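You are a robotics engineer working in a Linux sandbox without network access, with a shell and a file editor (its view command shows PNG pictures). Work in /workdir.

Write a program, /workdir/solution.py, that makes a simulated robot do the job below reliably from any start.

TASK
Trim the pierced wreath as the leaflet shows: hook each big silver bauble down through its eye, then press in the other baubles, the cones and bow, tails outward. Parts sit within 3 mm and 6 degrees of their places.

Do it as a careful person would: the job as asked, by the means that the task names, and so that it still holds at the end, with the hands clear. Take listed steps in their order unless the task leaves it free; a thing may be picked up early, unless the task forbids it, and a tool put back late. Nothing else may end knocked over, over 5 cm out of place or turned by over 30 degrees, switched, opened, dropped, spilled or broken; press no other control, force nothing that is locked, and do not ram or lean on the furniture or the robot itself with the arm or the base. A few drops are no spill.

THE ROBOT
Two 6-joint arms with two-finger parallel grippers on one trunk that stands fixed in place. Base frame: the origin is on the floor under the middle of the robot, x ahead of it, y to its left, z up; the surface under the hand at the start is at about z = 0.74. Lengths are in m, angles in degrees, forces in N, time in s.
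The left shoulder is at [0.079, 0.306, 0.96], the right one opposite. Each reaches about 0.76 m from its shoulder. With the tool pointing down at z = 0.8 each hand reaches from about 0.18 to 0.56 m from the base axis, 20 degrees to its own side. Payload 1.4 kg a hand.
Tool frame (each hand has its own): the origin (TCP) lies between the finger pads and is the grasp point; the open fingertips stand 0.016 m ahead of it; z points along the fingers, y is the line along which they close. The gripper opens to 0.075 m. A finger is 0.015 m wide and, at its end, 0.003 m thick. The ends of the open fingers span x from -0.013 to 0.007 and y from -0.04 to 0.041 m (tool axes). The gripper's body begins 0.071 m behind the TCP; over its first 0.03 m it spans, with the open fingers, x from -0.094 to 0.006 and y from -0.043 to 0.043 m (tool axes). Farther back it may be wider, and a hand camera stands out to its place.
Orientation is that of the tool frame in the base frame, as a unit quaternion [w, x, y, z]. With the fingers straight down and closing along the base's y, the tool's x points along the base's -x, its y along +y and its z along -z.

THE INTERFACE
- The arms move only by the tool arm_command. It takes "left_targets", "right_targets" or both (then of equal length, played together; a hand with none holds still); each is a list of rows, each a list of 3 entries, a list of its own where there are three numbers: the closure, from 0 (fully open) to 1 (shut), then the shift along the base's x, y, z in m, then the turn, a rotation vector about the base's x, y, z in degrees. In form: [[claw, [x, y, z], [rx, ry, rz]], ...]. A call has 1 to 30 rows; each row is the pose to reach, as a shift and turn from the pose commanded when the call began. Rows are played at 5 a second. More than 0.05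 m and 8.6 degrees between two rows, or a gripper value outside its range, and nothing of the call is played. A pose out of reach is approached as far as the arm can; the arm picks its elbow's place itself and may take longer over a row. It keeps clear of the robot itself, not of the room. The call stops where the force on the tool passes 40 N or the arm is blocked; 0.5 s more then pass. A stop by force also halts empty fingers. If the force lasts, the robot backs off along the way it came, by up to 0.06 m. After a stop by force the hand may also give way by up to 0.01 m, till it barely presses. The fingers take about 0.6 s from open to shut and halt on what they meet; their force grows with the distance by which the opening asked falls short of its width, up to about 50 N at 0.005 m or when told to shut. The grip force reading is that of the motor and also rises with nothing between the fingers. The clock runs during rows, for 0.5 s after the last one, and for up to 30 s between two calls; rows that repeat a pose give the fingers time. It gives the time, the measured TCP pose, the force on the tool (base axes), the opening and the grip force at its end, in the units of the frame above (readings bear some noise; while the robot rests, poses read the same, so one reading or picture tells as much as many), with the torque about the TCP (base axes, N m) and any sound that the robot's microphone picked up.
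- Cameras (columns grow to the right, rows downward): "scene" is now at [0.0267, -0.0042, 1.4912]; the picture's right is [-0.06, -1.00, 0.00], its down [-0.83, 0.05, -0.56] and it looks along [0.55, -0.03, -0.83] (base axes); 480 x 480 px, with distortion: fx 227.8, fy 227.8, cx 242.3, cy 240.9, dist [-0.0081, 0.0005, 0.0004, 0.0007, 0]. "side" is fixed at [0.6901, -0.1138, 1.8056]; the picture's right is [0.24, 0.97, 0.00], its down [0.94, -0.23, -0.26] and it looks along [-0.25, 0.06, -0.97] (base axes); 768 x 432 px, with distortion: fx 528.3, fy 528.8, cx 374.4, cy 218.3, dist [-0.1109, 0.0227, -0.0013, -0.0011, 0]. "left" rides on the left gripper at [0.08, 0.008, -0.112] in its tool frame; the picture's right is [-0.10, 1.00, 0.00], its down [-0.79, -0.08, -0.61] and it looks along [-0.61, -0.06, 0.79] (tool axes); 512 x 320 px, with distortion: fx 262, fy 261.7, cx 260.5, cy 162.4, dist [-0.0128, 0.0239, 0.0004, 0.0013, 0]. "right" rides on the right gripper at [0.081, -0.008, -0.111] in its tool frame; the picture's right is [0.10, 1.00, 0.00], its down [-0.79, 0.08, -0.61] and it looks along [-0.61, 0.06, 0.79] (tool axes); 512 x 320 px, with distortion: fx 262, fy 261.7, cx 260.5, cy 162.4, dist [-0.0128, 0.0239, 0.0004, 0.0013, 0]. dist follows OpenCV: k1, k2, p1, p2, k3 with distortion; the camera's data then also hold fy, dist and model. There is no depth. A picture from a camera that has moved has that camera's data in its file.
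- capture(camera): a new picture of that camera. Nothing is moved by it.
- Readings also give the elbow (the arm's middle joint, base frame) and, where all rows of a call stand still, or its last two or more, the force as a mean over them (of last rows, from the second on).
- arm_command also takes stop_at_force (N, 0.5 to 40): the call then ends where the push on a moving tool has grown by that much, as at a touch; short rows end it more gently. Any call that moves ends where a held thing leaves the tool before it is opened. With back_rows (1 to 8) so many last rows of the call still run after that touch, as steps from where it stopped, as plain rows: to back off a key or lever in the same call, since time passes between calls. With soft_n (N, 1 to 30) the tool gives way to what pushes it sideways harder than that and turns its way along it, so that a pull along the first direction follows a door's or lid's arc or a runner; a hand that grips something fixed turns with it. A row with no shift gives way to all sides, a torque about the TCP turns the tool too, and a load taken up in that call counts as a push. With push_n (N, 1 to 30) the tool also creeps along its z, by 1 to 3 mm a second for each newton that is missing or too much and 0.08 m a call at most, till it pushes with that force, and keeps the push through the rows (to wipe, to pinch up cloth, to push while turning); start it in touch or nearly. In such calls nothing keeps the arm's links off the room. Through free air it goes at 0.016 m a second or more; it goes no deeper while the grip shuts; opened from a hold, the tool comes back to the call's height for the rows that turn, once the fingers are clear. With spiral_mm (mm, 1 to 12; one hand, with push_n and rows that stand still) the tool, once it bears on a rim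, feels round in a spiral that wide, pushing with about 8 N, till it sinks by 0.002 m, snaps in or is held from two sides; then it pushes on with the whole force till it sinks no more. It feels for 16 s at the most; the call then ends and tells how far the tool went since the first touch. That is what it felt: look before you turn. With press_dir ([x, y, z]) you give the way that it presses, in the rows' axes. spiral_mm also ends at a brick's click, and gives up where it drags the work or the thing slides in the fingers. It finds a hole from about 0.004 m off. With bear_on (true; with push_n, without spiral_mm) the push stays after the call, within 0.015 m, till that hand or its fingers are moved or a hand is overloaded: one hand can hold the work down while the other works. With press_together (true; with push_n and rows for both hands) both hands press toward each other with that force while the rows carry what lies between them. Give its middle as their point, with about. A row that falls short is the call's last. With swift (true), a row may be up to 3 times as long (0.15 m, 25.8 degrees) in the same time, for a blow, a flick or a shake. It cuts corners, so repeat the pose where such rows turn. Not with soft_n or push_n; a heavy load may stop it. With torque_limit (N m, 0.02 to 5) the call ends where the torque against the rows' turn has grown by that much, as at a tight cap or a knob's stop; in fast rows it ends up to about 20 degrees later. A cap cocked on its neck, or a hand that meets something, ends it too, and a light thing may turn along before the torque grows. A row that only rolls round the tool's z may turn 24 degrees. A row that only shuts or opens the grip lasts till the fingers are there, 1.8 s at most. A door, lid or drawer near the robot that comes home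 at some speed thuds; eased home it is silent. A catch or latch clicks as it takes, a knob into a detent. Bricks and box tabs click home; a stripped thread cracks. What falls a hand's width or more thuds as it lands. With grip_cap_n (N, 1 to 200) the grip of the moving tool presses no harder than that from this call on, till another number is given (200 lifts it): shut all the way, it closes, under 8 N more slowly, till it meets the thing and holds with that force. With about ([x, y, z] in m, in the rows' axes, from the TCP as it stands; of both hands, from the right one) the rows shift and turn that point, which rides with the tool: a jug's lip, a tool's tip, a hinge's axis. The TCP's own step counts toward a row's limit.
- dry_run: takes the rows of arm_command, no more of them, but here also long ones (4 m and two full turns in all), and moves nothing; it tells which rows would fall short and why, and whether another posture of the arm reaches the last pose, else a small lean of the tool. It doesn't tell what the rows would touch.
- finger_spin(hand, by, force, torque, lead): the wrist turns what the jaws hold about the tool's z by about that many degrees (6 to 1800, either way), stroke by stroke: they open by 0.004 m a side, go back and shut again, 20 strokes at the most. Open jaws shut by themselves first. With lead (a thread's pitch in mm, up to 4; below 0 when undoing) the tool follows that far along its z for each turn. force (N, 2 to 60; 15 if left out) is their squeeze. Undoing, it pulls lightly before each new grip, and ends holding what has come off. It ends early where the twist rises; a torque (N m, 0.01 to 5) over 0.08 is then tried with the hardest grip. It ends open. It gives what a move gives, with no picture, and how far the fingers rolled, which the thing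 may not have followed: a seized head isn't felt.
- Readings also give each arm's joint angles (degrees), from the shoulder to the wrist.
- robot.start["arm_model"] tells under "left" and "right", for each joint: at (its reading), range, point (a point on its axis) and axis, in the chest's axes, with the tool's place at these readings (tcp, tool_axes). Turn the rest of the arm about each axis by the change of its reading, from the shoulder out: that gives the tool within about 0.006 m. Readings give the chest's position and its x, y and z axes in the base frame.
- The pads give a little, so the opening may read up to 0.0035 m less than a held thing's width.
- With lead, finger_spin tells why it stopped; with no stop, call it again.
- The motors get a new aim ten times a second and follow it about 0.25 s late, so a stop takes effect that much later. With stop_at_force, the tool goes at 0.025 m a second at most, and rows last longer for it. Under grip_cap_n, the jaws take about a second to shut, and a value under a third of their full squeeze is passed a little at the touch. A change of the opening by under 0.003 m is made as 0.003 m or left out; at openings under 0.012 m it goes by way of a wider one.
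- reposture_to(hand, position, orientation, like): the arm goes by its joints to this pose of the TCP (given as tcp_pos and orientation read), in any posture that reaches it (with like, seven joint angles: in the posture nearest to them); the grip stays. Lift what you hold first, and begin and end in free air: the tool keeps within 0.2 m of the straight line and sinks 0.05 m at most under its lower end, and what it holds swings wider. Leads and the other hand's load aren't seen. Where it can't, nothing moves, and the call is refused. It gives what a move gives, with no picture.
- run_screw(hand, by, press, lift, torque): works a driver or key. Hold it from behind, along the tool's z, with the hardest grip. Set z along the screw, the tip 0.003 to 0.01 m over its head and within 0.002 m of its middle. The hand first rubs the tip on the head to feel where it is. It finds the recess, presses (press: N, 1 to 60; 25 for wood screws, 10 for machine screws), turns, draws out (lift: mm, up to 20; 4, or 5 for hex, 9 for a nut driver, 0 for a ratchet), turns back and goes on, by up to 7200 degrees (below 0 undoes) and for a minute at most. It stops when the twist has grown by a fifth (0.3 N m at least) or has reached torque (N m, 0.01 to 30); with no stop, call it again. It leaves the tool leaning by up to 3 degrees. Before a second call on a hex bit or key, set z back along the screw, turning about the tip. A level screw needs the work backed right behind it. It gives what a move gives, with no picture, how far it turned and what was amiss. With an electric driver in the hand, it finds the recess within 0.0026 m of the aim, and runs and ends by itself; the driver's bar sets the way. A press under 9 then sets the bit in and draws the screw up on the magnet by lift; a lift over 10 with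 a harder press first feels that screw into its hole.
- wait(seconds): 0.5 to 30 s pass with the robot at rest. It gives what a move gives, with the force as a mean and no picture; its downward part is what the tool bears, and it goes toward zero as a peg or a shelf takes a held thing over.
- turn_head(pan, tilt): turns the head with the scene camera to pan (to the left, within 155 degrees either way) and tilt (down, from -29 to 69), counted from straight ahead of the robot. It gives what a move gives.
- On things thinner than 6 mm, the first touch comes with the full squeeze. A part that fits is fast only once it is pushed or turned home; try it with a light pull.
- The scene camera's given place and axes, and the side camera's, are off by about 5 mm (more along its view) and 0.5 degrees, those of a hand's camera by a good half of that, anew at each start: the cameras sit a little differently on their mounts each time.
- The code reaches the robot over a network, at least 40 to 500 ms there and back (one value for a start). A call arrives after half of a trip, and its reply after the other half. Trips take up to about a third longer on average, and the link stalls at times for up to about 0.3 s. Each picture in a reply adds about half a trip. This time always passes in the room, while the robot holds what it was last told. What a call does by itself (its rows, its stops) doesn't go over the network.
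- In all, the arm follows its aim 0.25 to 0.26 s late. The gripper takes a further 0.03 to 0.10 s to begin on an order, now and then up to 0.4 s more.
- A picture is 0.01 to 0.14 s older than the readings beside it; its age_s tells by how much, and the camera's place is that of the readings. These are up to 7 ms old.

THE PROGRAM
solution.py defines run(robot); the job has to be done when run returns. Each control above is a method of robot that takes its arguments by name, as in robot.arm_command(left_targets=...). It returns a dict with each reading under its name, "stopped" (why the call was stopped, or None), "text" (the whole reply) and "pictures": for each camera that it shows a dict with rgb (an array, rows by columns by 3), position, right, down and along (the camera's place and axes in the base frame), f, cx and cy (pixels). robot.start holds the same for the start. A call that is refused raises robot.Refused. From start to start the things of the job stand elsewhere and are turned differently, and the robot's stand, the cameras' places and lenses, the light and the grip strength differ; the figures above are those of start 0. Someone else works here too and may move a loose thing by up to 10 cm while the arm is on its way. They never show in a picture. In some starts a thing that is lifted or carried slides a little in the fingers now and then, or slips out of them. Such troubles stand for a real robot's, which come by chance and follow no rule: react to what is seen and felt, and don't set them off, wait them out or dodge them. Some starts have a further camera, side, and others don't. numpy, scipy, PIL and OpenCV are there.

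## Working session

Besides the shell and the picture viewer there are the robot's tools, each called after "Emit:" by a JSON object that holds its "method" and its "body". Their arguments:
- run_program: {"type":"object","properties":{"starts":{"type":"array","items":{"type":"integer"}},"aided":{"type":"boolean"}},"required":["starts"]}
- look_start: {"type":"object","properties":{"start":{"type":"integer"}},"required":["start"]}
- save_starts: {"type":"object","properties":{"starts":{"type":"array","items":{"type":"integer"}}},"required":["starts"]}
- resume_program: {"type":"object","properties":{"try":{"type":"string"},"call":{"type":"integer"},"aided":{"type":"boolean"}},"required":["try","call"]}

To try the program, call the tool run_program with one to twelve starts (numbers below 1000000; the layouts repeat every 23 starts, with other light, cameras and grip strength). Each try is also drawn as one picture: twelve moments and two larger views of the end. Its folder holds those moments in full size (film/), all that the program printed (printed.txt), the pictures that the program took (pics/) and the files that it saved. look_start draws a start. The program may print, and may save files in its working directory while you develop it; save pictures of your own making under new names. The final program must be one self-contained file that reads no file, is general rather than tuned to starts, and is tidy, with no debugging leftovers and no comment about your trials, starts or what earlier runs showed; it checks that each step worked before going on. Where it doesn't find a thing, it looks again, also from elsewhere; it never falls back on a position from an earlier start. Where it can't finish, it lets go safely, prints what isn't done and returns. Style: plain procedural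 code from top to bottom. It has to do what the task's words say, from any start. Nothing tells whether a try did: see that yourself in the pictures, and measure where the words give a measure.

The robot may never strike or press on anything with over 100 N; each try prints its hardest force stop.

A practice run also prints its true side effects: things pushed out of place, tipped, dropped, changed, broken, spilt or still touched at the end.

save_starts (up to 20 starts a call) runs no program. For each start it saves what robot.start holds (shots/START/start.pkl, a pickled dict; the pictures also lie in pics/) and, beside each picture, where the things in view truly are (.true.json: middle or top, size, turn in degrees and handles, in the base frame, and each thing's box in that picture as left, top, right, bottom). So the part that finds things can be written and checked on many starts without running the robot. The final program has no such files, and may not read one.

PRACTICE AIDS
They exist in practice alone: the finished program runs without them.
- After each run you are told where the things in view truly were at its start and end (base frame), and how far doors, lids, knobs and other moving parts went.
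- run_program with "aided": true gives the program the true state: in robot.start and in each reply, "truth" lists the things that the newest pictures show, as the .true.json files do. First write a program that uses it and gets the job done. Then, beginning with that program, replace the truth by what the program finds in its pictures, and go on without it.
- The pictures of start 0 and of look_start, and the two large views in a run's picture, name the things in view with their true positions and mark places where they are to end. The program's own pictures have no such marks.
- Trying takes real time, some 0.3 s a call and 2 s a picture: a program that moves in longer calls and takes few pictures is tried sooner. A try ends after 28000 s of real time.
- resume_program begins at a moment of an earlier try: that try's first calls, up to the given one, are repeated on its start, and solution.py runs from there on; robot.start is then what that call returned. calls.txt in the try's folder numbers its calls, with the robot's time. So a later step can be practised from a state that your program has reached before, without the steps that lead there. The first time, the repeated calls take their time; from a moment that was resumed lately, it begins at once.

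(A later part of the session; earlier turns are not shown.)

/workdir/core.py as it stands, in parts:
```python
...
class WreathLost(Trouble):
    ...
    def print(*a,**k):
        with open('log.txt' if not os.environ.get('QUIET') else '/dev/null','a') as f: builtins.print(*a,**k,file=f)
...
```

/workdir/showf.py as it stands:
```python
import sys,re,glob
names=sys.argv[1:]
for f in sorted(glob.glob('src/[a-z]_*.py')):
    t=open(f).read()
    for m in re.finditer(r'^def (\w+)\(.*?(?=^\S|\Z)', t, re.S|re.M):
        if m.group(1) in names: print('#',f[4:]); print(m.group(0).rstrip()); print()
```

```bash
cd /workdir; python3 lg.py 055_start67 0 9999 s | grep -v "^ eye" | cut -c1-170 | awk '/^S 5/{f=1} f' | head -70
```

```text
S 5 n 522 t 1199
 plan cost 11.1 edges 65396 legs [(L,19,35),(put,0,35),(R,19,2),(L,8,pass),(put,0,50)]
the hook part was not gripped as planned
S 5 n 542 t 1252
 plan cost 10.7 edges 57703 legs [(L,19,36),(put,0,36),(R,19,13),(L,8,pass),(put,0,48)]
S 5 n 590 t 1352
 plan cost 6.2 edges 88818 legs [(R,19,14),(L,8,pass),(put,0,48)]
S 5 n 623 t 1431
 plan cost 3.2 edges 6748 legs [(put,0,48)]
   ~wreath 517,-61,756/-90/0>521,-63,756/-91/0 n651
S 5 n 659 t 1507
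the wreath is not where it was
 wreath again [0.8 0.8] [518.8 -63.5] [515 -63.3]
 wreath again [0.9 0.9] [519.3 -64] [518.8 -63.5]
S 5 n 684 t 1573
the hook part does not show in its place
 wreath again [0.9 0.9] [516.8 -64.2] [519.3 -64]
S 5 n 696 t 1608
S 5 n 747 t 1704
S 0 n 755 t 1725
S 1 n 760 t 1733
S 2 n 765 t 1741
S 6 n 777 t 1762
 plan cost 3.3 edges 8032 legs [(R,41,47),(put,0,23)]
   ~wreath 521,-63,756/-91/0>516,-67,769/-93/1 n820
the red part does not go in
S 6 n 822 t 1857
 plan cost 2.1 edges 7716 legs [(put,0,24)]
   ~wreath 516,-67,769/-93/1>519,-65,766/-94/4 n827
the wreath is not where it was
   ~wreath 519,-65,766/-94/4>144,-490,982/-90/35 n832
 wreath again [0 0] [521.2 -55.3] [516.8 -64.2]
   ~wreath 144,-490,982/-90/35>338,-141,1007/-104/46 n836
 wreath again [0.1 0.1] [502.7 -3.2] [516.8 -64.2]
   ~wreath 338,-141,1007/-104/46>181,-453,970/-123/31 n843
 wreath again [0 0.1] [413.8 63] [516.8 -64.2]
   ~wreath 181,-453,970/-123/31>491,-92,963/-135/6 n846
 wreath again [0.1 0.2] [442.6 -49.7] [516.8 -64.2]
S 6 n 850 t 1922
 plan cost 2.1 edges 7637 legs [(put,0,24)]
   ~wreath 491,-92,963/-135/6>591,-19,768/-138/5 n861
 plan cost 3.2 edges 118743 legs [(put,0,15),(R,41,29),(put,0,30)]
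   ~wreath 591,-19,768/-138/5>270,-192,821/-131/26 n881
the right board was not where it had been
S 6 n 901 t 2047
 plan cost 3.3 edges 115487 legs [(put,0,16),(R,41,35),(put,0,28)]
   ~wreath 270,-192,821/-131/26>272,-192,820/-132/26 n902
the red part does not go in
S 6 n 916 t 2077
 plan cost 3.3 edges 121737 legs [(put,0,16),(R,41,25),(put,0,33)]
   ~wreath 272,-192,820/-132/26>268,-191,821/-131/26 n939
S 6 n 942 t 2124
the red part is not where it was
S 6 n 950 t 2144
 plan cost 0 edges 106209 legs
 no plan at start 0 at goal 6003
 plan cost 0 edges 104729 legs
 no plan at start 0 at goal 6055
 strokes right 518 82 57 best 0.042
 stroke right gain 0.042 0.160 tilt 34 [-84.3 -31.5 0] to [-81.8 -30.6 -0 -82.2 -30.5 -0 -81.4 -30.4 -0] grip cost 4 [1.1 1.1 1]
S 6 n 974 t 2202
the red part is not where it was
S 6 n 981 t 2222
   ~wreath 268,-191,821/-131/26>270,-191,821/-131/26 n988
 plan cost 0 edges 109395 legs
 no plan at start 0 at goal 5900
 plan cost 0 edges 105137 legs
 no plan at start 0 at goal 5816
 strokes right 180 104 14 best 0.014
 stroke right gain 0.014 0.014 tilt 33 [-25.1 -16.4 0] to [-18.3 -2.6 -0 -21.4 -6.2 -0 -14.6 -0.5 -0] grip cost 4 [4 4 4]
```

```bash
cd /workdir && for s in 68 71 73 64 69; do echo == $s; python3 lg.py 055_start$s | grep "inspect [0-5] " | cut -c1-140; done; python3 lg.py 055_start68 | grep -n "~hook" | tail -8;  python3 lg.py 055_start71 | grep -n "~hook" | tail -6
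```

```text
== 68
 inspect 2 silver [0 -0 0.2 -0.7 0.3 -1.3] [226 22 28] [267 26 34]
 inspect 0 silver [0.1 0 0.8 0.2 1.1 -0.7] [146 11 14] [157 16 30]
 inspect 1 silver [0.4 -0.2 0.7 1.6 -4.4 1.9] [161 9 17] [177 12 33]
 inspect 5 hook [-0.1 0.4 1 -0.4 0.6 0.6] [59 8 8] [77 13 9]
 inspect 3 hook [0.5 0.2 0.1 -0.2 -1.4 -0] [37 2 6] [57 3 24]
 inspect 4 hook [0 -0.8 0.8 -0.3 0.6 -0.1] [25 8 0] [26 14 11]
== 71
 inspect 2 silver [-0.6 1.5 0.7 -0.4 -1 -1.5] [131 17 21] [205 21 31]
 inspect 0 silver [0.6 -0.7 0.1 -0.7 0.3 2] [165 9 23] [186 18 41]
 inspect 1 silver [-1.5 -0.2 0.1 0 -2.7 -2.9] [115 14 21] [199 21 48]
 inspect 5 hook [-1.1 0.9 0.3 -1.2 3.5 -1.8] [17 16 7] [77 25 8]
 inspect 4 hook [-1.4 -0 -0.4 0.1 0 -0.3] [10 9 2] [41 12 5]
 inspect 3 hook [-0.8 0.8 -0.2 1.1 1 0.5] [25 11 12] [36 12 16]
== 73
 inspect 2 silver [0.4 -0.1 0.1 2 -0.4 -1.4] [260 17 21] [284 19 34]
 inspect 1 silver [-0.3 -0.1 0.3 1.6 -0.8 -2.8] [147 22 43] [166 28 58]
 inspect 5 hook [0.1 0.3 0.4 0.5 -0.3 1] [57 6 4] [64 14 11]
 inspect 3 hook [-0.1 -0.3 0 -0.9 0.2 0] [42 19 12] [70 20 18]
 inspect 4 hook [-0.1 -0.3 -0.1 -2.1 1.3 -1.1] [67 16 21] [98 20 23]
== 64
 inspect 0 silver [0.1 -0.1 0.1 -0.9 -1.3 -1.1] [174 20 25] [187 27 43]
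 inspect 2 silver [0 0 0.4 -0.4 0.3 1.5] [224 20 35] [250 24 48]
 inspect 1 silver [-0.3 -0.1 0.1 -0.3 3 -0.6] [145 5 20] [161 6 21]
 inspect 5 hook [-0.4 0.5 0.5 0.1 0.7 0.8] [68 15 15] [78 19 16]
 inspect 3 hook [0.3 0.2 0.3 0.6 -0.1 1.2] [62 11 16] [90 14 26]
 inspect 4 hook [-0.5 0.1 -0 -0.4 -0.2 0.1] [11 4 0] [29 7 5]
== 69
 inspect 0 silver [-0 -0.1 0.5 0.1 0.5 -2.2] [132 19 26] [153 22 40]
 inspect 2 silver [0.1 0.3 0.6 -2.1 -0.6 -0.4] [256 15 32] [279 18 46]
 inspect 1 silver [-0.1 0.3 -0 0.7 -0.6 -1.6] [182 2 25] [197 4 30]
 inspect 4 hook [-0.2 -0.2 -0.4 -0.3 -1.3 0.5] [22 10 0] [36 12 5]
 inspect 5 hook [-0.1 0.3 0.4 -1.1 0.8 0.8] [68 11 9] [78 14 18]
 inspect 3 hook [0.1 0.2 0.5 -0.2 0 0.3] [55 5 10] [59 11 17]
599:   ~hook 477,-61,771/94/0>481,-60,771/94/0 n1332
602:   ~hook+ 455,159,770/94/0>459,160,770/94/0 n1332
605:   ~hook++ 341,14,770/94/0>345,14,771/94/1 n1331
648:   ~hook 481,-60,771/94/0>482,-55,771/62/0 n1400
656:   ~hook+ 345,14,771/94/1>347,13,770/94/0 n1400
670:   ~hook 482,-55,771/62/0>479,-54,771/60/0 n1422
673:   ~hook+ 459,160,770/94/0>459,161,770/94/0 n1422
676:   ~hook++ 347,13,770/94/0>345,15,770/94/0 n1422
688:   ~hook 530,-35,770/-74/0>524,-26,774/-73/2 n1911
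691:   ~hook+ 405,52,769/-92/0>398,60,778/-92/2 n1911
694:   ~hook++ 403,-169,770/-91/0>398,-161,771/-90/2 n1911
704:   ~hook 524,-26,774/-73/2>527,-32,770/-74/0 n1913
707:   ~hook+ 398,60,778/-92/2>401,54,769/-92/0 n1915
710:   ~hook++ 398,-161,771/-90/2>400,-167,770/-91/0 n1913
```

```bash
cd /workdir && python3 lg.py 055_start67 777 826 f | grep -v "~eyed\|~hook" | cut -c1-170; echo; python3 lg.py 055_start68 1290 1500 | grep -v "~eyed\|~red\|~gold\|~cone" | cut -c1-150 | tail -62
```

```text
S 6 n 777 t 1762
 examine red [697.5 -330.9 763] z [-0.46 0.71 0.53] [102 47] [126 49] proof 94 T701,-332,758/-56/58
 off [90.5 -200.3 -28.5 -48.7 -31.6 0] False False
 plan cost 3.3 edges 8032 legs [(R,41,47,1.5),(put,0,23,1.8)]
 before the grip [-0.8 0.1 -0 0 -0 0] [62 0] [69 0]
 at grip [0.7 -0.4 -0.5 0.1 -1.5 0.4] n=793 F [-5.1 -0.5 -0.6] gap 49.9 [snap]
 closed on 40.6 n=794 F [6.6 1 -0.9] gap 40.6 [snap]
   ~red 701,-332,758/-56/58>609,-133,810/-106/1 n796
 in hand [-0.3 0.2 0.2 -3.5 -0.1 -2.1] [60 15] [66 15] proof 20 doubt [1 2.3] T608,-132,810/-106/1
   ~red 609,-133,810/-106/1>608,-132,811/-106/1 n803
 in hand [-0.4 -0.9 -1.3 2 7.4 -0.8] [53 22] [82 26] proof 34 doubt [0.8 1.6] T608,-132,811/-106/1
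 in hand [0.2 -1.2 -1.5 1.2 -0.3 -0.9] [74 27] [107 35] proof 44 doubt [0.8 1.1] T608,-132,811/-106/1
   ~red 608,-132,811/-106/1>613,-130,800/-106/1 n813
 above [-0.7 0 -1 0 -0.8 -0.3] n=813 F [3.9 1.4 -0.8] gap 40.6
   ~red 613,-130,800/-106/1>611,-130,794/-106/1 n814
 sunk [-0.2 0.5 1.2 -0.1 -1 -0.3] stays 1.8 n=816 F [-6.5 -1 1.8] gap 40.6
 bears 2 [-0.4 0.8 -9.2 0 -1 -0.3] n=817 F [2.5 0.9 3.7] gap 40.6
   ~wreath 521,-63,756/-91/0>517,-64,756/-92/0 n818
   ~red 611,-130,794/-106/1>606,-132,784/-106/0 n818
 bears 4 [5.2 4 0.6 0.8 -2.1 -0.1] n=818 F [1 0.3 4.5] gap 40.6 [snap]
   ~wreath 517,-64,756/-92/0>516,-67,769/-93/1 n820
   ~red 606,-132,784/-106/0>604,-135,799/-106/1 n820
the red part does not go in
S 6 n 822 t 1857
 plan cost 2.1 edges 7716 legs [(put,0,24,2.1)]
   ~wreath 516,-67,769/-93/1>519,-65,766/-94/4 n827
   ~red 604,-135,799/-106/1>605,-134,799/-108/4 n827
the wreath is not where it was
   ~wreath 519,-65,766/-94/4>144,-490,982/-90/35 n832
   ~red 605,-134,799/-108/4>234,-524,1046/-76/35 n832
 wreath again [0 0] [521.2 -55.3] [516.8 -64.2]
   ~wreath 144,-490,982/-90/35>338,-141,1007/-104/46 n836
   ~red 234,-524,1046/-76/35>420,-204,955/-134/46 n836
 wreath again [0.1 0.1] [502.7 -3.2] [516.8 -64.2]
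   ~wreath 338,-141,1007/-104/46>181,-453,970/-123/31 n843
   ~red 420,-204,955/-134/46>230,-525,1046/-87/31 n843
 wreath again [0 0.1] [413.8 63] [516.8 -64.2]
   ~wreath 181,-453,970/-123/31>491,-92,963/-135/6 n846
   ~red 230,-525,1046/-87/31>508,-201,1000/-109/6 n846
 wreath again [0.1 0.2] [442.6 -49.7] [516.8 -64.2]

S 14 n 1342 t 2974
 examine bow [577 67.2 780] z [-0.02 -0.01 1] [11 0 38 56 36 26 47 34] [24 0 79 60 47 104 61 42] proof 299 T586,65,772/94/0
 examine bow [576.8 66 780.9] z [-0.01 -0 1] [19 0 67 92 77 73 77 50] [37 0 133 101 87 161 98 72] proof 700 T586,65,772/94/0
 off [-0.1 0.4 1.7 0.1 -0.6 -1.4] True True
 inspect 7 red [0.4 0.2 0.2 -0.1 0 -0.1] [121 0] [133 0]
 inspect 8 red [0.7 -0.6 -0 0 0.8 -0.2] [145 0] [168 0]
 inspect 6 red [0.2 0.2 0.4 0.3 -0.1 -0.1] [196 0] [216 0]
 inspect 10 gold [0.3 -0.2 0 -0.1 -0 -0.1] [83 0] [94 0]
 inspect 11 gold [0.1 0 -0.3 -0.2 -0.1 0.1] [178 0] [189 0]
 inspect 9 gold [0.1 0 0 -0.1 0.1 0.1] [76 0] [96 0]
 inspect 2 silver [0 -0 0.2 -0.7 0.3 -1.3] [226 22 28] [267 26 34]
 inspect 0 silver [0.1 0 0.8 0.2 1.1 -0.7] [146 11 14] [157 16 30]
 inspect 1 silver [0.4 -0.2 0.7 1.6 -4.4 1.9] [161 9 17] [177 12 33]
 inspect 13 cone [0.1 -0.1 0.2 -0.5 0 0] [68 0] [103 0]
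 inspect 5 hook [-0.1 0.4 1 -0.4 0.6 0.6] [59 8 8] [77 13 9]
 inspect 3 hook [0.5 0.2 0.1 -0.2 -1.4 -0] [37 2 6] [57 3 24]
 inspect 4 hook [0 -0.8 0.8 -0.3 0.6 -0.1] [25 8 0] [26 14 11]
 inspect 12 cone [0.4 -0.4 0.1 0.3 -1.1 0] [75 0] [111 0]
 inspect 14 bow [0.8 -0.6 1.7 0.7 -1.4 -1.6] [13 0 71 54 39 78 62 34] [20 0 108 63 45 101 66 50]
S 1 n 1365 t 3031
 examine silver [520.6 -38.4 792.2] z [-0.03 -0.05 1] [128 26 26] [142 30 39] proof 18 T514,-43,788/-66/116
 off [0.3 0.6 0.8 3.1 -1.8 -0.6] True True
S 0 n 1372 t 3044
 examine silver [500.8 156.8 791.9] z [0.04 0 1] [106 17 27] [145 32 36] proof 25 T494,158,788/-108/113
 off [-0.2 -0.2 0.5 -0.1 2.3 1] True True
S 1 n 1380 t 3062
 examine silver [520.2 -38.2 792.3] z [0.31 0.9 -0.29] [93 24 33] [150 34 43] proof 17 T514,-43,788/-66/116
 off [-0.1 0.7 0.9 48.1 18.2 17.3] True True
 plan cost 2.6 edges 1474 legs [(R,57,53,1.5),(put,0,15,1.1)]
 before the grip [0.5 -1.5 -0.3 -0.2 0.8 -0.2] [59 13 8] [67 23 19]
 at grip [0.5 -0.3 -0.9 0.2 -0.2 0] n=1396 gap 66.1 [snap]
 closed on 56.9 n=1397 gap 55.6 [snap]
   ~hook 481,-60,771/94/0>482,-55,771/62/0 n1400
   ~wreath 459,54,756/96/0>461,54,756/96/0 n1400
   ~bow 586,66,772/94/0>587,68,772/95/0 n1400
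   ~hook+ 345,14,771/94/1>347,13,770/94/0 n1400
 turned [-0.8 -0.6 -3.2 -0.2 -0.3 -0.1] n=1400 gap 55.6
S 1 n 1406 t 3125
 examine silver [523.7 -36.9 791.5] z [-0.11 0.61 0.78] [140 29 30] [150 34 42] proof 13 T517,-42,789/-84/108
 off [3.4 2.1 0.1 -37 -10.6 -11.8] False True
 plan cost 2.3 edges 1637 legs [(R,57,21,1.1),(put,0,52,1.3)]
 before the grip [0.1 0.7 -0 -0 -0 -0.1] [68 11 9] [75 19 19]
 at grip [0.2 0 -0.7 0.7 -1.1 0.1] n=1419 gap 65.5
 closed on 56.9 n=1420 gap 55.3
   ~wreath 461,54,756/96/0>459,55,756/96/0 n1422
   ~hook 482,-55,771/62/0>479,-54,771/60/0 n1422
   ~hook+ 459,160,770/94/0>459,161,770/94/0 n1422
   ~hook++ 347,13,770/94/0>345,15,770/94/0 n1422
   ~bow 587,68,772/95/0>586,68,772/94/0 n1422
 turned [0 0.4 -2.3 0.1 0.5 0.1] n=1423 gap 55.3
S 1 n 1429 t 3178
 examine silver [521.2 -35.9 792.2] z [-0.03 0.03 1] [141 17 15] [150 31 30] proof 5 T515,-41,788/-71/116
the wreath is not where it was
 wreath again [0.2 0.3] [449.6 69.7] [457.4 53.8]
 wreath again [0.7 0.7] [458.5 55.8] [457.4 53.8]
S 1 n 1446 t 3220
 examine silver [521.4 -36.4 792] z [0.02 -0 1] [118 22 21] [143 35 36] proof 9 T515,-41,788/-71/116
 off [-0.3 0.4 0.6 0.2 1.2 3.4] True True
S 2 n 1451 t 3231
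 examine silver [346.7 58.4 792] z [0 -0.01 1] [138 17 20] [150 25 35] proof 13 T348,50,788/7/114
 off [0.1 -0.7 0.6 0.7 0.1 -1.1] True True
VERDICT [(0,silver,[-0.0,-1.0,0],114,85),(1,silver,[0.0,0.0,0],116,84),(2,silver,[0.0,-0.0,0],114,89),(3,hook,[0.0,-0.0,1],0,88),(4,hook,[-6.0,-1.0,2]
```

```bash
cd /workdir && python3 lg.py 055_start71 | grep "~hook 5[23].,-[34]" | cut -c1-100; python3 lg.py 055_start71 | awk '/^S 14/{f=1} f' | grep -v "~eyed\|~red\|~gold\|~cone" | cut -c1-150 | head -70
```

```text
   ~hook 528,-31,807/-30/2>527,-31,805/-30/2 n527
   ~hook 527,-31,805/-30/2>524,-31,803/-29/2 n530
   ~hook 524,-31,803/-29/2>522,-30,795/-29/2 n532
   ~hook 522,-30,795/-29/2>527,-33,796/-29/3 n533
   ~hook 527,-33,796/-29/3>524,-31,787/-29/2 n535
   ~hook 524,-31,787/-29/2>525,-31,778/-29/2 n544
   ~hook 525,-31,778/-29/2>525,-31,776/-29/2 n546
   ~hook 525,-31,776/-29/2>525,-31,769/-29/2 n547
   ~hook 525,-31,769/-29/2>528,-33,769/-41/1 n577
   ~hook 528,-33,769/-41/1>531,-35,770/-53/1 n579
   ~hook 531,-35,770/-53/1>534,-36,770/-72/1 n581
   ~hook 534,-36,770/-72/1>534,-39,770/-75/0 n869
   ~hook 534,-39,770/-75/0>530,-35,770/-74/0 n1107
   ~hook 530,-35,770/-74/0>524,-26,774/-73/2 n1911
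S 14 n 1115 t 2504
 examine bow [532.9 -500.6 765.8] z [0.07 -0.42 0.9] [16 31 69 26 12 49 25 16] [31 39 93 33 13 87 27 25] proof 371 T535,-500,754/10/26
 off [236.7 -437.1 -13.3 21.8 -19.1 99.5] False False
 plan cost 5.3 edges 231571 legs [(R,20,34,2.1),(put,0,35,1.1),(R,20,26,1.1),(put,0,2,1.0)]
 before the grip [-0.2 -0.6 -0.1 0.2 -0.3 0.1] [7 0 52 32 25 30 36 26] [11 0 60 36 25 53 39 27]
 at grip [0.5 0 1.7 -0.1 0 0.1] n=1126 gap 28.7 [snap]
   ~bow 535,-500,754/10/26>535,-500,756/9/26 n1127
 closed on 19.5 n=1127 gap 21.3 [snap]
   ~bow 535,-500,756/9/26>460,-385,785/-89/29 n1134
 above [-0.4 -0.1 0 -0.2 -0.8 0.1] n=1134 gap 19.2
   ~bow 460,-385,785/-89/29>460,-385,783/-89/28 n1135
 sunk [-2.4 0.2 -2 -0.1 -0.4 0.1] stays 2 n=1137 gap 19.2
 bears [-2.4 0.1 -2.2 -0.1 -0.4 0.1] n=1138 gap 19.2
 left at [2.5 -0.1 2.3 0.1 0.4 -0.1]
S 14 n 1143 t 2562
 examine bow [461.2 -388.2 793.8] z [-0.44 -0.01 0.9] [17 0 97 63 48 61 70 59] [24 4 117 66 52 86 72 63] proof 770 T460,-385,782/-89/26
 off [164.9 -324.6 14.6 -0.4 -25.9 3.2] False False
 plan cost 2.1 edges 2163 legs [(R,20,26,1.1),(put,0,1,1.0)]
 before the grip [0.1 0.5 -0.1 -0.1 0 -0.5] [10 0 37 38 33 32 35 7] [10 0 58 40 36 34 36 7]
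   ~bow 460,-385,783/-89/28>465,-386,788/-89/8 n1163
 at grip [-3.2 0.5 -5.9 0.2 0.4 0] n=1163 gap 28.3
   ~bow 465,-386,788/-89/8>480,-377,794/-71/39 n1164
 closed on 19.5 n=1164 gap 0
   ~bow 480,-377,794/-71/39>466,-376,837/-60/42 n1168
the bow part was not gripped as planned
S 14 n 1169 t 2616
   ~bow 466,-376,837/-60/42>465,-384,835/-122/23 n1172
 examine bow [489.5 -356 809.9] z [0.25 0.74 0.62] [0 29 7 4 2 4 3 12] [0 60 65 34 15 17 38 47] proof -97 T466,-384,835/-122/23
   ~bow 465,-384,835/-122/23>427,-377,811/105/65 n1174
 examine bow [494.1 -324.8 785.5] z [0.52 0.39 0.76] [0 0 0 0 0 17 4 4] [17 21 57 1 1 128 18 55] proof -264 T427,-377,811/105/65
   ~bow 427,-377,811/105/65>614,-410,800/108/64 n1178
 examine bow [633.9 -438.9 793.6] z [-0.44 -0.88 0.15] [0 23 3 1 0 2 4 1] [1 48 53 26 18 33 32 14] proof -146 T614,-410,800/108/64
   ~bow 614,-410,800/108/64>635,-379,800/-33/35 n1181
 examine bow [625.2 -459.6 777.6] z [-0.2 0.47 0.86] [0 0 6 0 0 9 0 0] [36 0 131 20 15 139 22 22] proof -395 T635,-379,800/-33/35
   ~bow 635,-379,800/-33/35>495,-289,804/-47/62 n1189
 examine bow [510.1 -285 793.5] z [0.81 0.11 0.58] [0 0 4 1 0 3 2 8] [4 32 110 8 8 11 11 12] proof -171 T496,-289,805/-46/62
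   ~bow 495,-289,804/-47/62>543,-343,835/-117/57 n1193
 examine bow [515.6 -281.8 780.3] z [0.81 0.1 0.57] [0 0 2 2 0 4 3 7] [23 18 162 26 30 73 37 40] proof -410 T544,-343,835/-117/57
the bow part is not where it was
S 14 n 1197 t 2668
   ~bow 543,-343,835/-117/57>-127,-781,18/-45/39 n1226
 examine bow [627.9 -184.8 762.8] z [0.45 -0.12 0.89] [0 0 17 0 0 0 0 0] [0 0 107 0 0 0 0 0] proof -68 T-127,-781,18/-45/39
 examine bow [621.1 -169.9 768.7] z [0.56 0.18 0.81] [0 0 0 0 0 9 0 9] [2 5 0 0 0 131 0 34] proof -140 T-127,-781,18/-45/39
 examine bow [625.4 -175.7 762] z [0.28 0.33 0.9] [3 0 0 0 0 9 0 0] [8 0 0 0 0 57 0 0] proof -37 T-127,-781,18/-45/39
 examine bow [618.6 -182.3 773.2] z [0.8 0.23 0.55] [0 0 0 7 0 8 3 0] [0 49 0 30 27 68 8 39] proof -200 T-127,-781,18/-45/39
 examine bow [671 461.6 779.8] z [0.38 -0.52 0.77] [0 0 0 0 0 0 0 0] [0 0 0 0 0 0 0 0] proof 0 T-127,-781,18/-45/39
 examine bow [667.1 464.2 765.9] z [-0.39 -0.39 0.83] [0 0 0 0 0 0 0 0] [0 0 0 0 0 0 0 30] proof -35 T-127,-781,18/-45/39
no bow part is to be found
S 14 n 1271 t 2851
 examine bow [636.6 95.2 776] z [0.78 -0.38 0.5] [0 0 0 2 0 0 2 5] [0 0 11 23 17 0 19 6] proof -49 T-127,-781,18/-45/39
 examine bow [650.2 88.1 767.9] z [0.39 -0.31 0.87] [0 0 10 0 0 0 0 0] [0 0 40 0 0 0 0 0] proof -20 T-127,-781,18/-45/39
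 examine bow [627.4 -176.4 765.6] z [0.39 0.19 0.9] [2 0 0 0 0 7 0 0] [7 0 0 0 0 75 0 0] proof -69 T-127,-781,18/-45/39
 examine bow [624 -182.9 762.4] z [0.86 -0.24 0.45] [0 0 0 2 0 0 1 0] [0 0 9 14 19 0 19 12] proof -62 T-127,-781,18/-45/39
 examine bow [123 390.1 773.4] z [0.76 0.08 0.65] [2 0 6 0 0 0 0 0] [10 0 87 0 0 0 0 0] proof -88 T-127,-781,18/-45/39
 examine bow [124.3 346.8 775.7] z [0.34 -0.18 0.92] [1 0 2 0 0 1 0 0] [6 5 52 0 0 46 0 0] proof -120 T-127,-781,18/-45/39
 examine bow [767.7 415.9 752.4] z [-0.17 -0.09 -0.98] [0 0 8 0 0 2 1 1] [8 25 27 4 0 111 29 58] proof -276 T-127,-781,18/-45/39
 examine bow [783.5 391.1 748.8] z [-0.04 -0.03 -1] [3 0 14 2 0 19 0 2] [32 54 98 68 54 102 36 16] proof -396 T-127,-781,18/-45/39
no bow part is to be found
S 14 n 1347 t 3048
 examine bow [785.1 397 752.7] z [-0.17 -0.1 -0.98] [5 0 5 0 0 12 2 1] [22 46 28 54 12 113 54 42] proof -363 T-127,-781,18/-45/39
 examine bow [782.2 396.9 748.2] z [-0.28 0.14 -0.95] [1 0 4 10 7 3 2 1] [40 23 181 73 83 58 52 53] proof -570 T-127,-781,18/-45/39
 examine bow [625.3 -171.9 768.3] z [0.91 -0.09 0.39] [0 0 6 0 0 0 0 0] [0 15 6 13 10 0 14 0] proof -50 T-127,-781,18/-45/39
 examine bow [627.9 -184.7 766.5] z [0.76 -0.03 0.65] [0 0 0 2 0 0 0 6] [0 0 0 8 19 0 17 27] proof -52 T-127,-781,18/-45/39
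 examine bow [687.8 428.2 769] z [-0.15 -0.63 0.76] [0 0 0 0 0 1 0 0] [23 0 12 0 0 121 0 57] proof -245 T-127,-781,18/-45/39
 examine bow [709.8 434.3 781.8] z [-0.21 -0.41 0.89] [1 0 0 0 0 4 0 2] [15 0 0 0 0 167 0 59] proof -269 T-127,-781,18/-45/39
no bow part is to be found
S 14 n 1423 t 3228
 examine bow [647.1 -38.4 774.6] z [0.41 -0.14 0.9] [0 0 13 0 0 0 0 0] [0 0 54 0 0 0 0 0] proof -23 T-127,-781,18/-45/39
 examine bow [648.8 -37 772.7] z [0.42 -0.12 0.9] [0 0 21 0 0 0 0 0] [0 0 76 0 0 0 0 0] proof -29 T-127,-781,18/-45/39
 examine bow [631.2 -173.9 767.1] z [0.47 0.08 0.88] [0 0 0 0 0 17 0 2] [0 0 0 0 0 107 0 27] proof -95 T-127,-781,18/-45/39
```

```bash
cd /workdir && python3 lg.py 055_start71 548 600 | grep -v "~eyed\|~red\|~gold\|~cone" | cut -c1-150 | head -40; echo; python3 lg.py 055_start73 | awk '/^S 0/{c++} c>=4' | grep -A4 "^S 0" | grep -v "^--" | cut -c1-150 | head -40; python3 showf.py examine search_part look_closely proof_of merit_of share_met
```

```text
S 5 n 553 t 1233
 examine hook [525.1 -34.5 783.4] z [-0 0.03 1] [59 4 15] [92 7 15] proof 20 T525,-31,769/-29/1
 examine hook [524.6 -33.3 784.3] z [0.01 0 1] [93 10 21] [145 13 26] proof 25 T525,-31,769/-29/1
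 swung [-8.7 3.5 -0 -0 0.1 62.6] [91 6 20] [145 9 26] sd 1.1 T525,-31,769/-29/1
 off [-0 -0.1 -0 -0.1 0.1 -0] True True
 swing by -63 of -63 right 0 cost 1 lean 13 [0.1 0.8]
 before the grip [0.2 -0.7 -0 0 0.1 -0.1] [26 4 0] [35 4 0]
 at grip [0.7 0.7 1.6 0.1 -0.1 -0.1] n=572 gap 0 [snap]
 swung [-7.5 3.9 0 0 -0 55.8] [9 2 0] [20 2 0] sd 2.8 T526,-31,769/-32/1
 late 2.3 [0.8 -1.5 0.5 -0.1 -0.1 -0] n=576 gap 0 [snap]
   ~hook 525,-31,769/-29/2>528,-33,769/-41/1 n577
   ~hook+ 406,53,769/-90/2>408,52,769/-92/0 n577
   ~hook++ 406,-167,769/-91/2>406,-169,770/-91/0 n577
 swung [-6.2 3.7 -0 0 -0 47.8] [9 1 0] [19 1 0] sd 3.7 T529,-33,769/-41/1
 late 3.7 [0.8 -0.4 -0.2 -0.7 0.5 -0.1] n=578 gap 0 [snap]
   ~hook 528,-33,769/-41/1>531,-35,770/-53/1 n579
   ~hook+ 408,52,769/-92/0>410,52,769/-92/0 n579
 swung [-3.5 2.9 -0 -0 0 29.9] [6 0 0] [16 0 0] sd 6.8 T531,-35,770/-54/1
 late 3.7 [-1.4 -0.3 -0.7 -1 1.1 0] n=580 gap 0 [snap]
   ~hook 531,-35,770/-53/1>534,-36,770/-72/1 n581
 swung [-3.7 3.4 0.1 0 0 31.5] [9 0 0] [15 1 0] sd 4.6 T534,-37,770/-73/1
 late 9.2 [-1.5 -0.3 -0.6 -0.3 0.2 0.1] n=583 gap 0 [snap]
S 5 n 586 t 1310
 examine hook [533.3 -38.9 784.6] z [0.63 0.77 -0.09] [74 2 3] [93 4 6] proof -0 T534,-37,770/-74/0
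 examine hook [533.1 -38.5 784.8] z [0.61 0.79 -0.06] [98 0 6] [137 5 12] proof -5 T534,-37,770/-74/0
 examine hook [532.5 -38 784] z [0.05 -0.02 1] [118 16 25] [184 28 27] proof 21 T534,-37,770/-74/0
 swung [-0.5 -0.6 -0 0.1 1 0] [76 18 25] [185 28 27] sd 1.1 T534,-37,770/-74/0
 off [-0.5 -0.6 -0 0.1 1 -0] True True
S 0 n 597 t 1342
the wreath is not where it was
 wreath again [0.9 0.9] [415.4 -65.5] [416.1 -64.5]

S 0 n 711 t 1455
 examine silver [364.3 -57.7 792.4] z [0.05 0 1] [125 29 32] [151 30 41] proof 37 T371,-65,788/73/116
 off [0.2 -0.3 1 -0.4 2.9 -9.1] True True
the hook stands beside the eye
S 1 n 718 t 1474
S 0 n 728 t 1496
 examine silver [364.3 -57.5 791.9] z [0.05 0.02 1] [134 22 18] [146 25 30] proof 7 T371,-65,788/73/116
 examine silver [364.3 -57.5 791.5] z [0.06 0.07 1] [199 35 41] [215 40 52] proof 39 T371,-65,788/73/116
 off [0.1 -0.1 0.1 -4.1 3.4 -7.4] True True
the hook stands beside the eye
S 0 n 1234 t 2532
 examine silver [356.2 -61.5 790.9] z [0.03 0.01 1] [85 20 31] [124 28 36] proof 28 T362,-69,788/72/116
 off [-0.4 0.4 -0.5 -0.6 1.8 -9.1] True True
the hook stands beside the eye
S 0 n 1239 t 2544
 examine silver [356.3 -61.9 791.9] z [-0.82 0.05 -0.57] [124 30 40] [140 34 44] proof 38 T362,-69,788/72/116
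 off [-0.3 0 0.5 -18.1 10.7 0.1] True True
the hook stands beside the eye
S 0 n 1244 t 2553
 examine silver [356.4 -61.9 792] z [0.19 0.33 0.92] [121 32 38] [136 34 42] proof 40 T362,-69,788/72/116
 off [-0.2 0 0.6 -19.6 11.2 0.7] True True
the hook stands beside the eye
 inspect 7 red [-0.1 -0.2 0.3 0.3 -0.1 -0.1] [188 0] [213 0]
S 0 n 1266 t 2601
 examine silver [356.2 -62.2 792.4] z [0.2 0.34 0.92] [112 24 31] [138 30 35] proof 24 T362,-69,788/72/116
 off [-0.5 -0.2 1 -20.1 12.1 1.6] True True
the hook stands beside the eye
S 1 n 1273 t 2615
# e_fit.py
def merit_of(shape, fit, first_piece=0):
    """The evidence for a fit. Its best view counts half, since any one picture can be matched by chance."""
    odds = [evidence(shape, edges)[edges.pieces >= first_piece].sum() for edges in fit.matches]
    return sum(odds) - 0.5 * max([0, *odds])

# e_fit.py
def proof_of(shape, fit):
    """The evidence for the stem, legs or eye alone, which tell how the part is turned."""
    return merit_of(shape, fit, 1)

# e_fit.py
def search_part(part, views, centre, hints=()):
    """The best fit of a part that lies near a centre, turned any way; the poses hints are given some credit."""
    shape = part.shape
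    if shape.kind == "silver":
        centres = np.vstack([grid(np.r_[centre[:2] - 0.034, z], np.r_[centre[:2] + 0.034, z + MM], 1.5 * MM)
                             for z in (TABLE + shape.radius, DIMPLE_HEIGHT)])
        centre = centres[(rim_votes(shape, views, centres) + 0.3 * votes(shape, views, centres)).argmax()]
    else:
        centres = grid(centre - 0.024, centre + 0.024, 0.004)
        centre = centres[votes(shape, views, centres).argmax()]
        if shape.radius:
            centres = grid(centre - 0.012, centre + 0.012, 1.5 * MM)
            centre = centres[rim_votes(shape, views, centres).argmax()]
    return fit_any_way(part, views, centre, hints)

# f_find.py
def share_met(fit):
    """How much of a part's outline was found where the fit has it."""
    return fit.met.sum() / (fit.expected.sum() + 20)

# f_find.py
def look_closely(part):
    """A picture of a part from near by, and from a new side from which its stem, legs or eye show well."""
    shape, choices = part.shape, []
    marks = carry(part.pose, np.vstack([np.linspace(shape.root, shape.marks[0], 4), shape.marks[1:]])) + 2 * MM * UP
    points = np.vstack([marks, part.pose[:3, 3] + 0.004 * UP])
    centre = (points[-1] + marks.mean(0)) / 2
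    own, others = placed(part.pose, shape.spheres[shape.spheres[:, 3] > 0.01]), part_spheres(part)
    for arm in world.arms.values():
        q, cameras = standpoints(arm, centre, 0.12 + 2 * shape.core, 0.4, 55 * DEG)
        eyes = cameras[:, :3, 3]
        shown = (sample(arm.view.free, project(arm.view, points, cameras)) > 0.99) * (0.6 + 0.4 * plain_behind(eyes, points))
        shown[:, :-1] *= np.array([in_sight(mark, eyes, own) for mark in marks]).T
        merit = -norm(eyes - centre) / 0.05 - 1.5 * is_parked(arm)
        if part.views:
            earlier = unit(np.array([view.pose[:3, 3] for view in part.views]) - centre)
            merit += 4 * np.minimum(norm(unit(eyes - centre)[:, None] - earlier).min(1), 0.6)
        best = safe_ones(arm, q, merit + 7 * shown.mean(1), 100)
        shown = [(shown[i] * unhidden(eyes[i], points, others)).mean() for i in best]
        if len(best):
            choices.append((arm, q[best], merit[best] + 7 * np.array(shown)))
    for arm, q, merit in sorted(choices, key=lambda choice: -choice[2].max()):
        try:
            make_way(arm, q[merit.argmax()])
            part.views = part.views[-3:] + [look_from_best(arm, q, merit)]
        except Trouble as trouble:
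            print(trouble)
            continue
        if is_on_wreath(part.pose):
            register(part.views[-1])
        return
    raise Trouble(f"the {part.kind} part cannot be looked at")

# f_find.py
def examine(part):
    """Look at a part till its pose is certain; tells whether it is there at all."""
    shape, known, part.views = part.shape, part.pose, []
    look_closely(part)
    for count in range(2, 7):
        look_closely(part)
        fit = search_part(part, part.views, part.pose[:3, 3], [known] + [part.pose] * (part.pose is not known))
        proof = proof_of(shape, fit)
        print("  examine", part.kind, fit.pose[:3, 3] * 1e3, "z", fit.pose[:3, 2], fit.met, fit.expected, "proof %.0f" % proof, dev_truth(part))  #D
        if share_met(fit) < 0.45:
            if count > 2:
                dev_mark("lost", part, fit.pose)  #D
                return False
            continue
        foreseen = norm(carry(fit.pose, shape.marks[:1]) - carry(part.pose, shape.marks[:1]))[0] < 6 * MM
        part.pose = settled(shape, fit.pose)
        if part.kind in ("red", "gold") and proof < 8 and fit.pose[2, 3] > BOARD_TOP + 0.015 and count > 2:
            part.pose = pose(fit.pose[:3, 3])
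            break
        if part.kind == "cone" and share_met(fit) > 0.55 and fit.pose[2, 2] > 0.95 and not fit.expected[1]:
            break
        if share_met(fit) > 0.6 and proof > (9 if foreseen else 18) and fit.met[1:].sum() > 0.5 * fit.expected[1:].sum():
            break
    return share_met(fit) >= 0.45
```

```bash
cd /workdir && cat pics.py | head -30; ls runs/055_start73/pics | awk -F_ '($1>=711 && $1<=735) || ($1>=1234 && $1<=1250)' | grep png | tr '\n' ' '; python3 lg.py 055_start73 | awk '/^S 3/{f=1} /^S 4/{f=0} f' | grep -v "~red\|~gold\|~cone" | cut -c1-130 | tail -32; cat src/d_shapes.py | sed -n 40,101p
```

```text
# pics.py RUN call call ... : montage of the pictures taken at (or next after) these calls
import sys,glob,cv2,os,numpy as np
d='/workdir/runs/'+sys.argv[1]; L=open(d+'/calls.txt').read().splitlines()
caps=[int(l.split()[0]) for l in L if l.split()[-1]=='capture']
fs=sorted(glob.glob(d+'/pics/*.png'),key=lambda f:int(os.path.basename(f).split('_')[0]))
fs=[f for f in fs if not os.path.basename(f).startswith('000_')]
caps=caps[len(caps)-len(fs):] if len(caps)>=len(fs) else caps; fs=fs[len(fs)-len(caps):]
lo,hi=int(sys.argv[2]),int(sys.argv[3]); ims=[]
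for c,f in zip(caps,fs):
    if lo<=c<=hi:
        im=cv2.imread(f); im=cv2.resize(im,(512,320)) if im.shape[:2]!=(320,512) else im
        im=(255*(im/255)**.8).astype(np.uint8); cv2.putText(im,'%d %s'%(c,os.path.basename(f)),(3,14),0,.5,(0,255,255),1,cv2.LINE_AA); ims.append(im)
while len(ims)%3: ims.append(ims[0]*0)
cv2.imwrite('/workdir/v/b.png',np.vstack([np.hstack(ims[i:i+3]) for i in range(0,len(ims),3)]))
1237_right.png 1243_right.png 711_right.png 723_left.png 725_left.png 729_left.png  closed on 7.9 n=364 gap 7.1
S 3 n 369 t 762
 plan cost 1.4 edges 51304 legs [(put,0,2,1.4)]
   ~hook 377,350,837/22/71>405,-67,809/-90/1 n371
 in hand [-0.8 0.1 -0.1 1.9 15.1 0.5] [0 21 4] [1 26 6] proof 20 doubt [0.6 1.5] T212,228,744/61/90
   ~hook 405,-67,809/-90/1>404,-68,808/-90/1 n377
 in hand [0.4 0.1 0 0.1 -1.1 -0.1] [0 41 11] [1 46 11] proof 35 doubt [0.5 1.1] T212,228,744/61/90
 eye [-1.4 -1.6 -0] [170 13 33] [192 16 46] proof 11 lead 11 T371,-64,788/72/117
 eye [-1.4 -1.9 -0] [235 18 48] [267 22 63] proof 13 lead 10 T371,-64,788/72/117
 eye [-1.3 -2 -0] [304 27 60] [340 31 83] proof 18 lead 16 T371,-64,788/72/117
   ~hook 404,-68,808/-90/1>405,-69,806/-90/1 n385
 ready [0.9 0 0.6 0.1 0 -0.1] n=385 gap 7.1
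   ~hook 405,-69,806/-90/1>408,-67,797/-90/1 n386
 through [-2.5 -2.1 -1.1 -0.6 0.6 0.1] n=386 gap 7.1
   ~hook 408,-67,797/-90/1>409,-66,795/-90/1 n387
 above [0.5 1.1 1.7 -0.1 0 0] n=388 gap 7.1
   ~hook 409,-66,795/-90/1>406,-68,786/-90/0 n389
 sunk [0.8 1.3 5.9 0 -0.2 0.1] stays -2.9 n=389 gap 7.1
 eye [-2.7 -5.2 -0] [61 12 13] [76 12 19] proof 7 lead 3 T371,-65,788/74/116
 eye [-3.7 -6.8 -0] [104 10 25] [131 15 34] proof 6 lead 1 T371,-65,788/74/116
 eye [-2.8 -5 -0] [166 21 32] [205 24 50] proof 10 lead 2 T371,-65,788/74/116
 eye [-2.9 -5 -0] [215 26 39] [266 27 67] proof 10 lead 2 T371,-65,788/74/116
   ~hook 406,-68,786/-90/0>406,-68,777/-90/0 n401
 bears 2 [0.3 1 -6.6 0.2 -0.5 0.1] n=402 gap 7.1
   ~hook 406,-68,777/-90/0>406,-68,769/-90/0 n403
 press 8 n=403 gap 7.1 [snap]
 left at [-0.6 -1.4 -1.6 -0.1 0.4 -0.1]
S 3 n 409 t 848
 examine hook [407.1 -64 784.2] z [-0.01 -0 1] [57 13 9] [101 14 9] proof 11 T406,-68,769/-90/0
 examine hook [407.1 -64 784.2] z [0.01 -0 1] [106 17 18] [151 21 18] proof 25 T406,-68,769/-90/0
 swung [0.2 -0.1 -0.1 -0 0.2 -0.8] [106 17 18] [151 21 18] sd 1 T406,-68,769/-90/0
 off [0.1 -0 -0.1 -0 0.2 0] True True

def big_bauble():
    arc = np.linspace(0.5, 2 * np.pi - 0.5, 24)
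    ring = carry(EYE, np.c_[0 * arc, 5.44 * np.sin(arc), 40.8 - 5.44 * np.cos(arc)])
    cap = carry(EYE, np.linspace([0, 0, 32], [0, 0, 36], 3))
    return in_metres("silver", ["silver", "silver", "wire"], [0.1, 0.5, 1], [("wire", np.vstack([ring[::2], cap]), 1)],
                     [globe(800) * 28.45, carry(EYE, lathe([(4.7, 28), (4.7, 34.9)]))], [ring], radius=28.45, core=31,
                     marks=ring[[12]], root=cap[0], spheres=np.vstack([[0, 0, 0, 28.5], [28, 0, -12.5, 5],
                                                          np.c_[ring[::3], np.full(8, 0.8)]]))


def hook():
    legs = [np.linspace([-9, 0, -3], [-9, 0, -37], 18), np.linspace([9, 0, -3], [9, 0, -15.5], 9)]
    corners = np.array([[x, 0, z] for x in (-1, 1) for z in (-1, 1)])
    return in_metres("hook", ["bead", "wire", "wire"], [0.5, 1, 1],
                     [("bead", corners * 4.7, 0.7), ("wire", legs[0][3::2], 1), ("wire", legs[1][3::2], 0.4)],
                     [rounded_box([6.15, 3.95, 6.15], 1.7)], legs, radius=0, core=8, marks=[legs[0][-1], legs[1][-1]],
                     root=legs[0][5],
                     spheres=np.vstack([np.c_[corners * 2.4, np.full(4, 4)], beads(*legs[0][[0, -1]], 10, 0.7),
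                                        beads(*legs[1][[0, -1]], 4, 0.7)]))


def stem(top, end):
    return lathe([(2.1, top), (2.1, end + 1.3), (1.1, end)], 12)


def cone():
    body = lathe([(8.9, -15), (12.3, -10), (13.5, -4), (13.3, 3), (11.6, 10), (8.3, 17), (5, 22), (1.5, 25)])
    return in_metres("cone", ["cone", "stem"], [0.3, 1],
                     [("cone", lathe([(7, -12), (10, 0), (7, 12), (1, 21)], 5), 1),
                      ("stem", np.linspace([0, 0, -18], [0, 0, -34], 6), 1)],
                     [body, stem(-15, -34.8)], radius=0, core=13, marks=[[0, 0, -35]], root=[0, 0, -20],
                     spheres=np.vstack([[[0, 0, -3, 13], [0, 0, 4, 12.5], [0, 0, 13, 9.5], [0, 0, 20, 5]],
                                        beads([0, 0, -18], [0, 0, -32.7], 5, 2.1)]))


def bow():
    """The tails point along x; the knot with its stem lies 8 mm behind the middle."""
    def mirrored(points):
        return np.vstack([points, np.array(points) * [1, -1, 1, 1][:len(points[0])]])

    loop = np.array([[-7, 8.6, 6.6], [-19.2, 14.4, 6.6], [4.7, 25.7, 11.1], [-24.3, 25.9, 11.1], [6.5, 35.1, 9.1],
                     [-28.9, 35.3, 9.1], [7, 36.2, 0.2], [-29.3, 37.6, 0.2], [5.2, 31.8, -6.8], [-26.3, 31.7, -6.8],
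                     [0.6, 5.5, -2.3], [-16.2, 5.8, -2.3]])
    inner = np.array([[-3.9, 0.2, -5], [44, 14, -5.8], [32.8, 22, -5.8], [-1.2, 7.5, -5]])
    outer = np.array([[1.6, 14.8, -5], [36, 34.2, -5.8], [32.8, 22, -5.8], [-1.2, 7.5, -5]])
    ribbon = mirrored([[-8, 0, 0], [-11, 20, 4], [-2, 33, 5], [-21, 30, 5], [10, 8, -5], [24, 14, -5], [40, 15, -5],
                       [35, 27, -5]])
    gaps = mirrored([[38, 0, -5], [54, 18, -5], [28, 42, -5], [-10, 48, 0], [-40, 28, 0], [-32, 0, 0]])
    spheres = mirrored([[-11, 0, 0, 7], [-5, 0, 0, 7], [-9, 13, -1, 5.5], [-6, 21, 1, 7], [-14, 21, 1, 7],
                        [-2, 30, 2, 8.5], [-20, 30, 2, 8.5], [8, 11, -6.5, 1.5], [16, 17, -6.5, 2], [24, 11, -6.5, 2],
                        [26, 23, -6.5, 2], [42, 15, -6.5, 2], [35, 32, -6.5, 2]])
    return in_metres("bow", ["bow", "stem"] + ["bow"] * 6, [1] * 8,
                     [("bow", ribbon, 2), ("bow", gaps, -1), ("stem", np.linspace([-8, 0, -13], [-8, 0, -27], 4), 0.3)],
                     [rounded_box([9.9, 7, 7], 3) - [8, 0, 0], stem(-6, -31.7) - [8, 0, 0]]
                     + [piece * [1, side, 1] for side in (1, -1) for piece in (loop, inner, outer)], radius=0, core=32,
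                     marks=[[-8, 0, -31], [44, 0, 0]], root=[-8, 0, -16],
                     spheres=np.vstack([spheres, beads([-8, 0, -12], [-8, 0, -29.6], 5, 2.1)]))


SHAPES = {shape.kind: shape for shape in (big_bauble(), hook(), small_bauble("red", 20.3), small_bauble("gold", 20.9),
                                          cone(), bow())}
```

```bash
cd /workdir && python3 - <<'E'
import cv2,glob,json,numpy as np
d='runs/055_start73/pics/'
fs=[d+x for x in '711_right.png 723_left.png 725_left.png 729_left.png 1237_right.png 1243_right.png'.split()]
ims=[]
for f in fs:
    im=cv2.imread(f); ims.append(cv2.resize((255*(im/255)**.8).astype(np.uint8),None,fx=1.25,fy=1.25,interpolation=cv2.INTER_CUBIC))
cv2.imwrite('v/b.png',np.vstack([np.hstack(ims[:3]),np.hstack(ims[3:])]))
E
ls runs/055_start73/pics | wc -l; ls runs/055_start73/ | grep -v ck_; ls runs/055_start73/film
```

```text
518
calls.txt
d_0136_lost_cone.pkl
d_0142_lost_cone.pkl
d_0154_seen_silver.pkl
d_0173_hand_silver.pkl
d_0180_hand_silver.pkl
d_0200_seen_silver.pkl
d_0207_seen_silver.pkl
d_0223_hand_silver.pkl
d_0239_seen_silver.pkl
d_0246_seen_silver.pkl
d_0267_hand_silver.pkl
d_0297_seen_silver.pkl
d_0304_seen_hook.pkl
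d_0336_seen_hook.pkl
d_0360_pass_hook.pkl
d_0378_hand_hook.pkl
d_0415_seen_hook.pkl
d_0422_seen_hook.pkl
d_0464_seen_hook.pkl
d_0485_pass_hook.pkl
d_0499_hand_hook.pkl
d_0551_seen_hook.pkl
d_0558_seen_hook.pkl
d_0600_seen_hook.pkl
d_0618_pass_hook.pkl
d_0635_hand_hook.pkl
d_0669_seen_hook.pkl
d_0703_seen_hook.pkl
d_0710_seen_silver.pkl
d_0717_seen_silver.pkl
d_0722_seen_silver.pkl
d_0727_seen_silver.pkl
d_0737_seen_silver.pkl
d_0746_seen_red.pkl
d_0768_hand_red.pkl
d_0792_seen_red.pkl
d_0813_hand_red.pkl
d_0837_seen_red.pkl
d_0855_hand_red.pkl
d_0880_seen_gold.pkl
d_0895_hand_gold.pkl
d_0919_seen_gold.pkl
d_0936_hand_gold.pkl
d_0963_seen_gold.pkl
d_0977_hand_gold.pkl
d_1003_seen_cone.pkl
d_1020_pass_cone.pkl
d_1045_hand_cone.pkl
d_1073_hand_cone.pkl
d_1095_seen_cone.pkl
d_1110_pass_cone.pkl
d_1142_hand_cone.pkl
d_1170_seen_bow.pkl
d_1202_hand_bow.pkl
d_1233_seen_bow.pkl
d_1238_seen_silver.pkl
d_1243_seen_silver.pkl
d_1250_seen_silver.pkl
d_1272_seen_silver.pkl
d_1277_seen_silver.pkl
d_1282_seen_silver.pkl
film
film.png
log.txt
m_0136_lost_cone.png
m_0142_lost_cone.png
m_0154_seen_silver.png
m_0173_hand_silver.png
m_0180_hand_silver.png
m_0200_seen_silver.png
m_0207_seen_silver.png
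m_0223_hand_silver.png
m_0239_seen_silver.png
m_0246_seen_silver.png
m_0267_hand_silver.png
m_0297_seen_silver.png
m_0304_seen_hook.png
m_0336_seen_hook.png
m_0360_pass_hook.png
m_0378_hand_hook.png
m_0415_seen_hook.png
m_0422_seen_hook.png
m_0464_seen_hook.png
m_0485_pass_hook.png
m_0499_hand_hook.png
m_0551_seen_hook.png
m_0558_seen_hook.png
m_0600_seen_hook.png
m_0618_pass_hook.png
m_0635_hand_hook.png
m_0669_seen_hook.png
m_0703_seen_hook.png
m_0710_seen_silver.png
m_0717_seen_silver.png
m_0722_seen_silver.png
m_0727_seen_silver.png
m_0737_seen_silver.png
m_0746_seen_red.png
m_0768_hand_red.png
m_0792_seen_red.png
m_0813_hand_red.png
m_0837_seen_red.png
m_0855_hand_red.png
m_0880_seen_gold.png
m_0895_hand_gold.png
m_0919_seen_gold.png
m_0936_hand_gold.png
m_0963_seen_gold.png
m_0977_hand_gold.png
m_1003_seen_cone.png
m_1020_pass_cone.png
m_1045_hand_cone.png
m_1073_hand_cone.png
m_1095_seen_cone.png
m_1110_pass_cone.png
m_1142_hand_cone.png
m_1170_seen_bow.png
m_1202_hand_bow.png
m_1233_seen_bow.png
m_1238_seen_silver.png
m_1243_seen_silver.png
m_1250_seen_silver.png
m_1272_seen_silver.png
m_1277_seen_silver.png
m_1282_seen_silver.png
pics
printed.txt
solution.py
00_0s.png
01_49s.png
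02_147s.png
03_240s.png
04_383s.png
05_733s.png
06_903s.png
07_1239s.png
08_1532s.png
09_1884s.png
10_2573s.png
11_2643s.png
```

```bash
cd /workdir && python3 - <<'E'
import cv2,glob,numpy as np
d='runs/055_start73/'
ims=[cv2.imread(d+f) for f in ['m_0717_seen_silver.png','m_0737_seen_silver.png','m_1238_seen_silver.png','m_1243_seen_silver.png']]
print([i.shape for i in ims])
W=max(i.shape[1] for i in ims)
o=np.vstack([np.pad(i,((0,0),(0,W-i.shape[1]),(0,0))) for i in ims])
s=min(1,1500/o.shape[1],1500/o.shape[0]); cv2.imwrite('v/a.png',cv2.resize(o,None,fx=s,fy=s,interpolation=cv2.INTER_AREA)); print(o.shape)
E
```

```text
[(260, 520, 3), (260, 780, 3), (260, 520, 3), (260, 520, 3)]
(1040, 780, 3)
```

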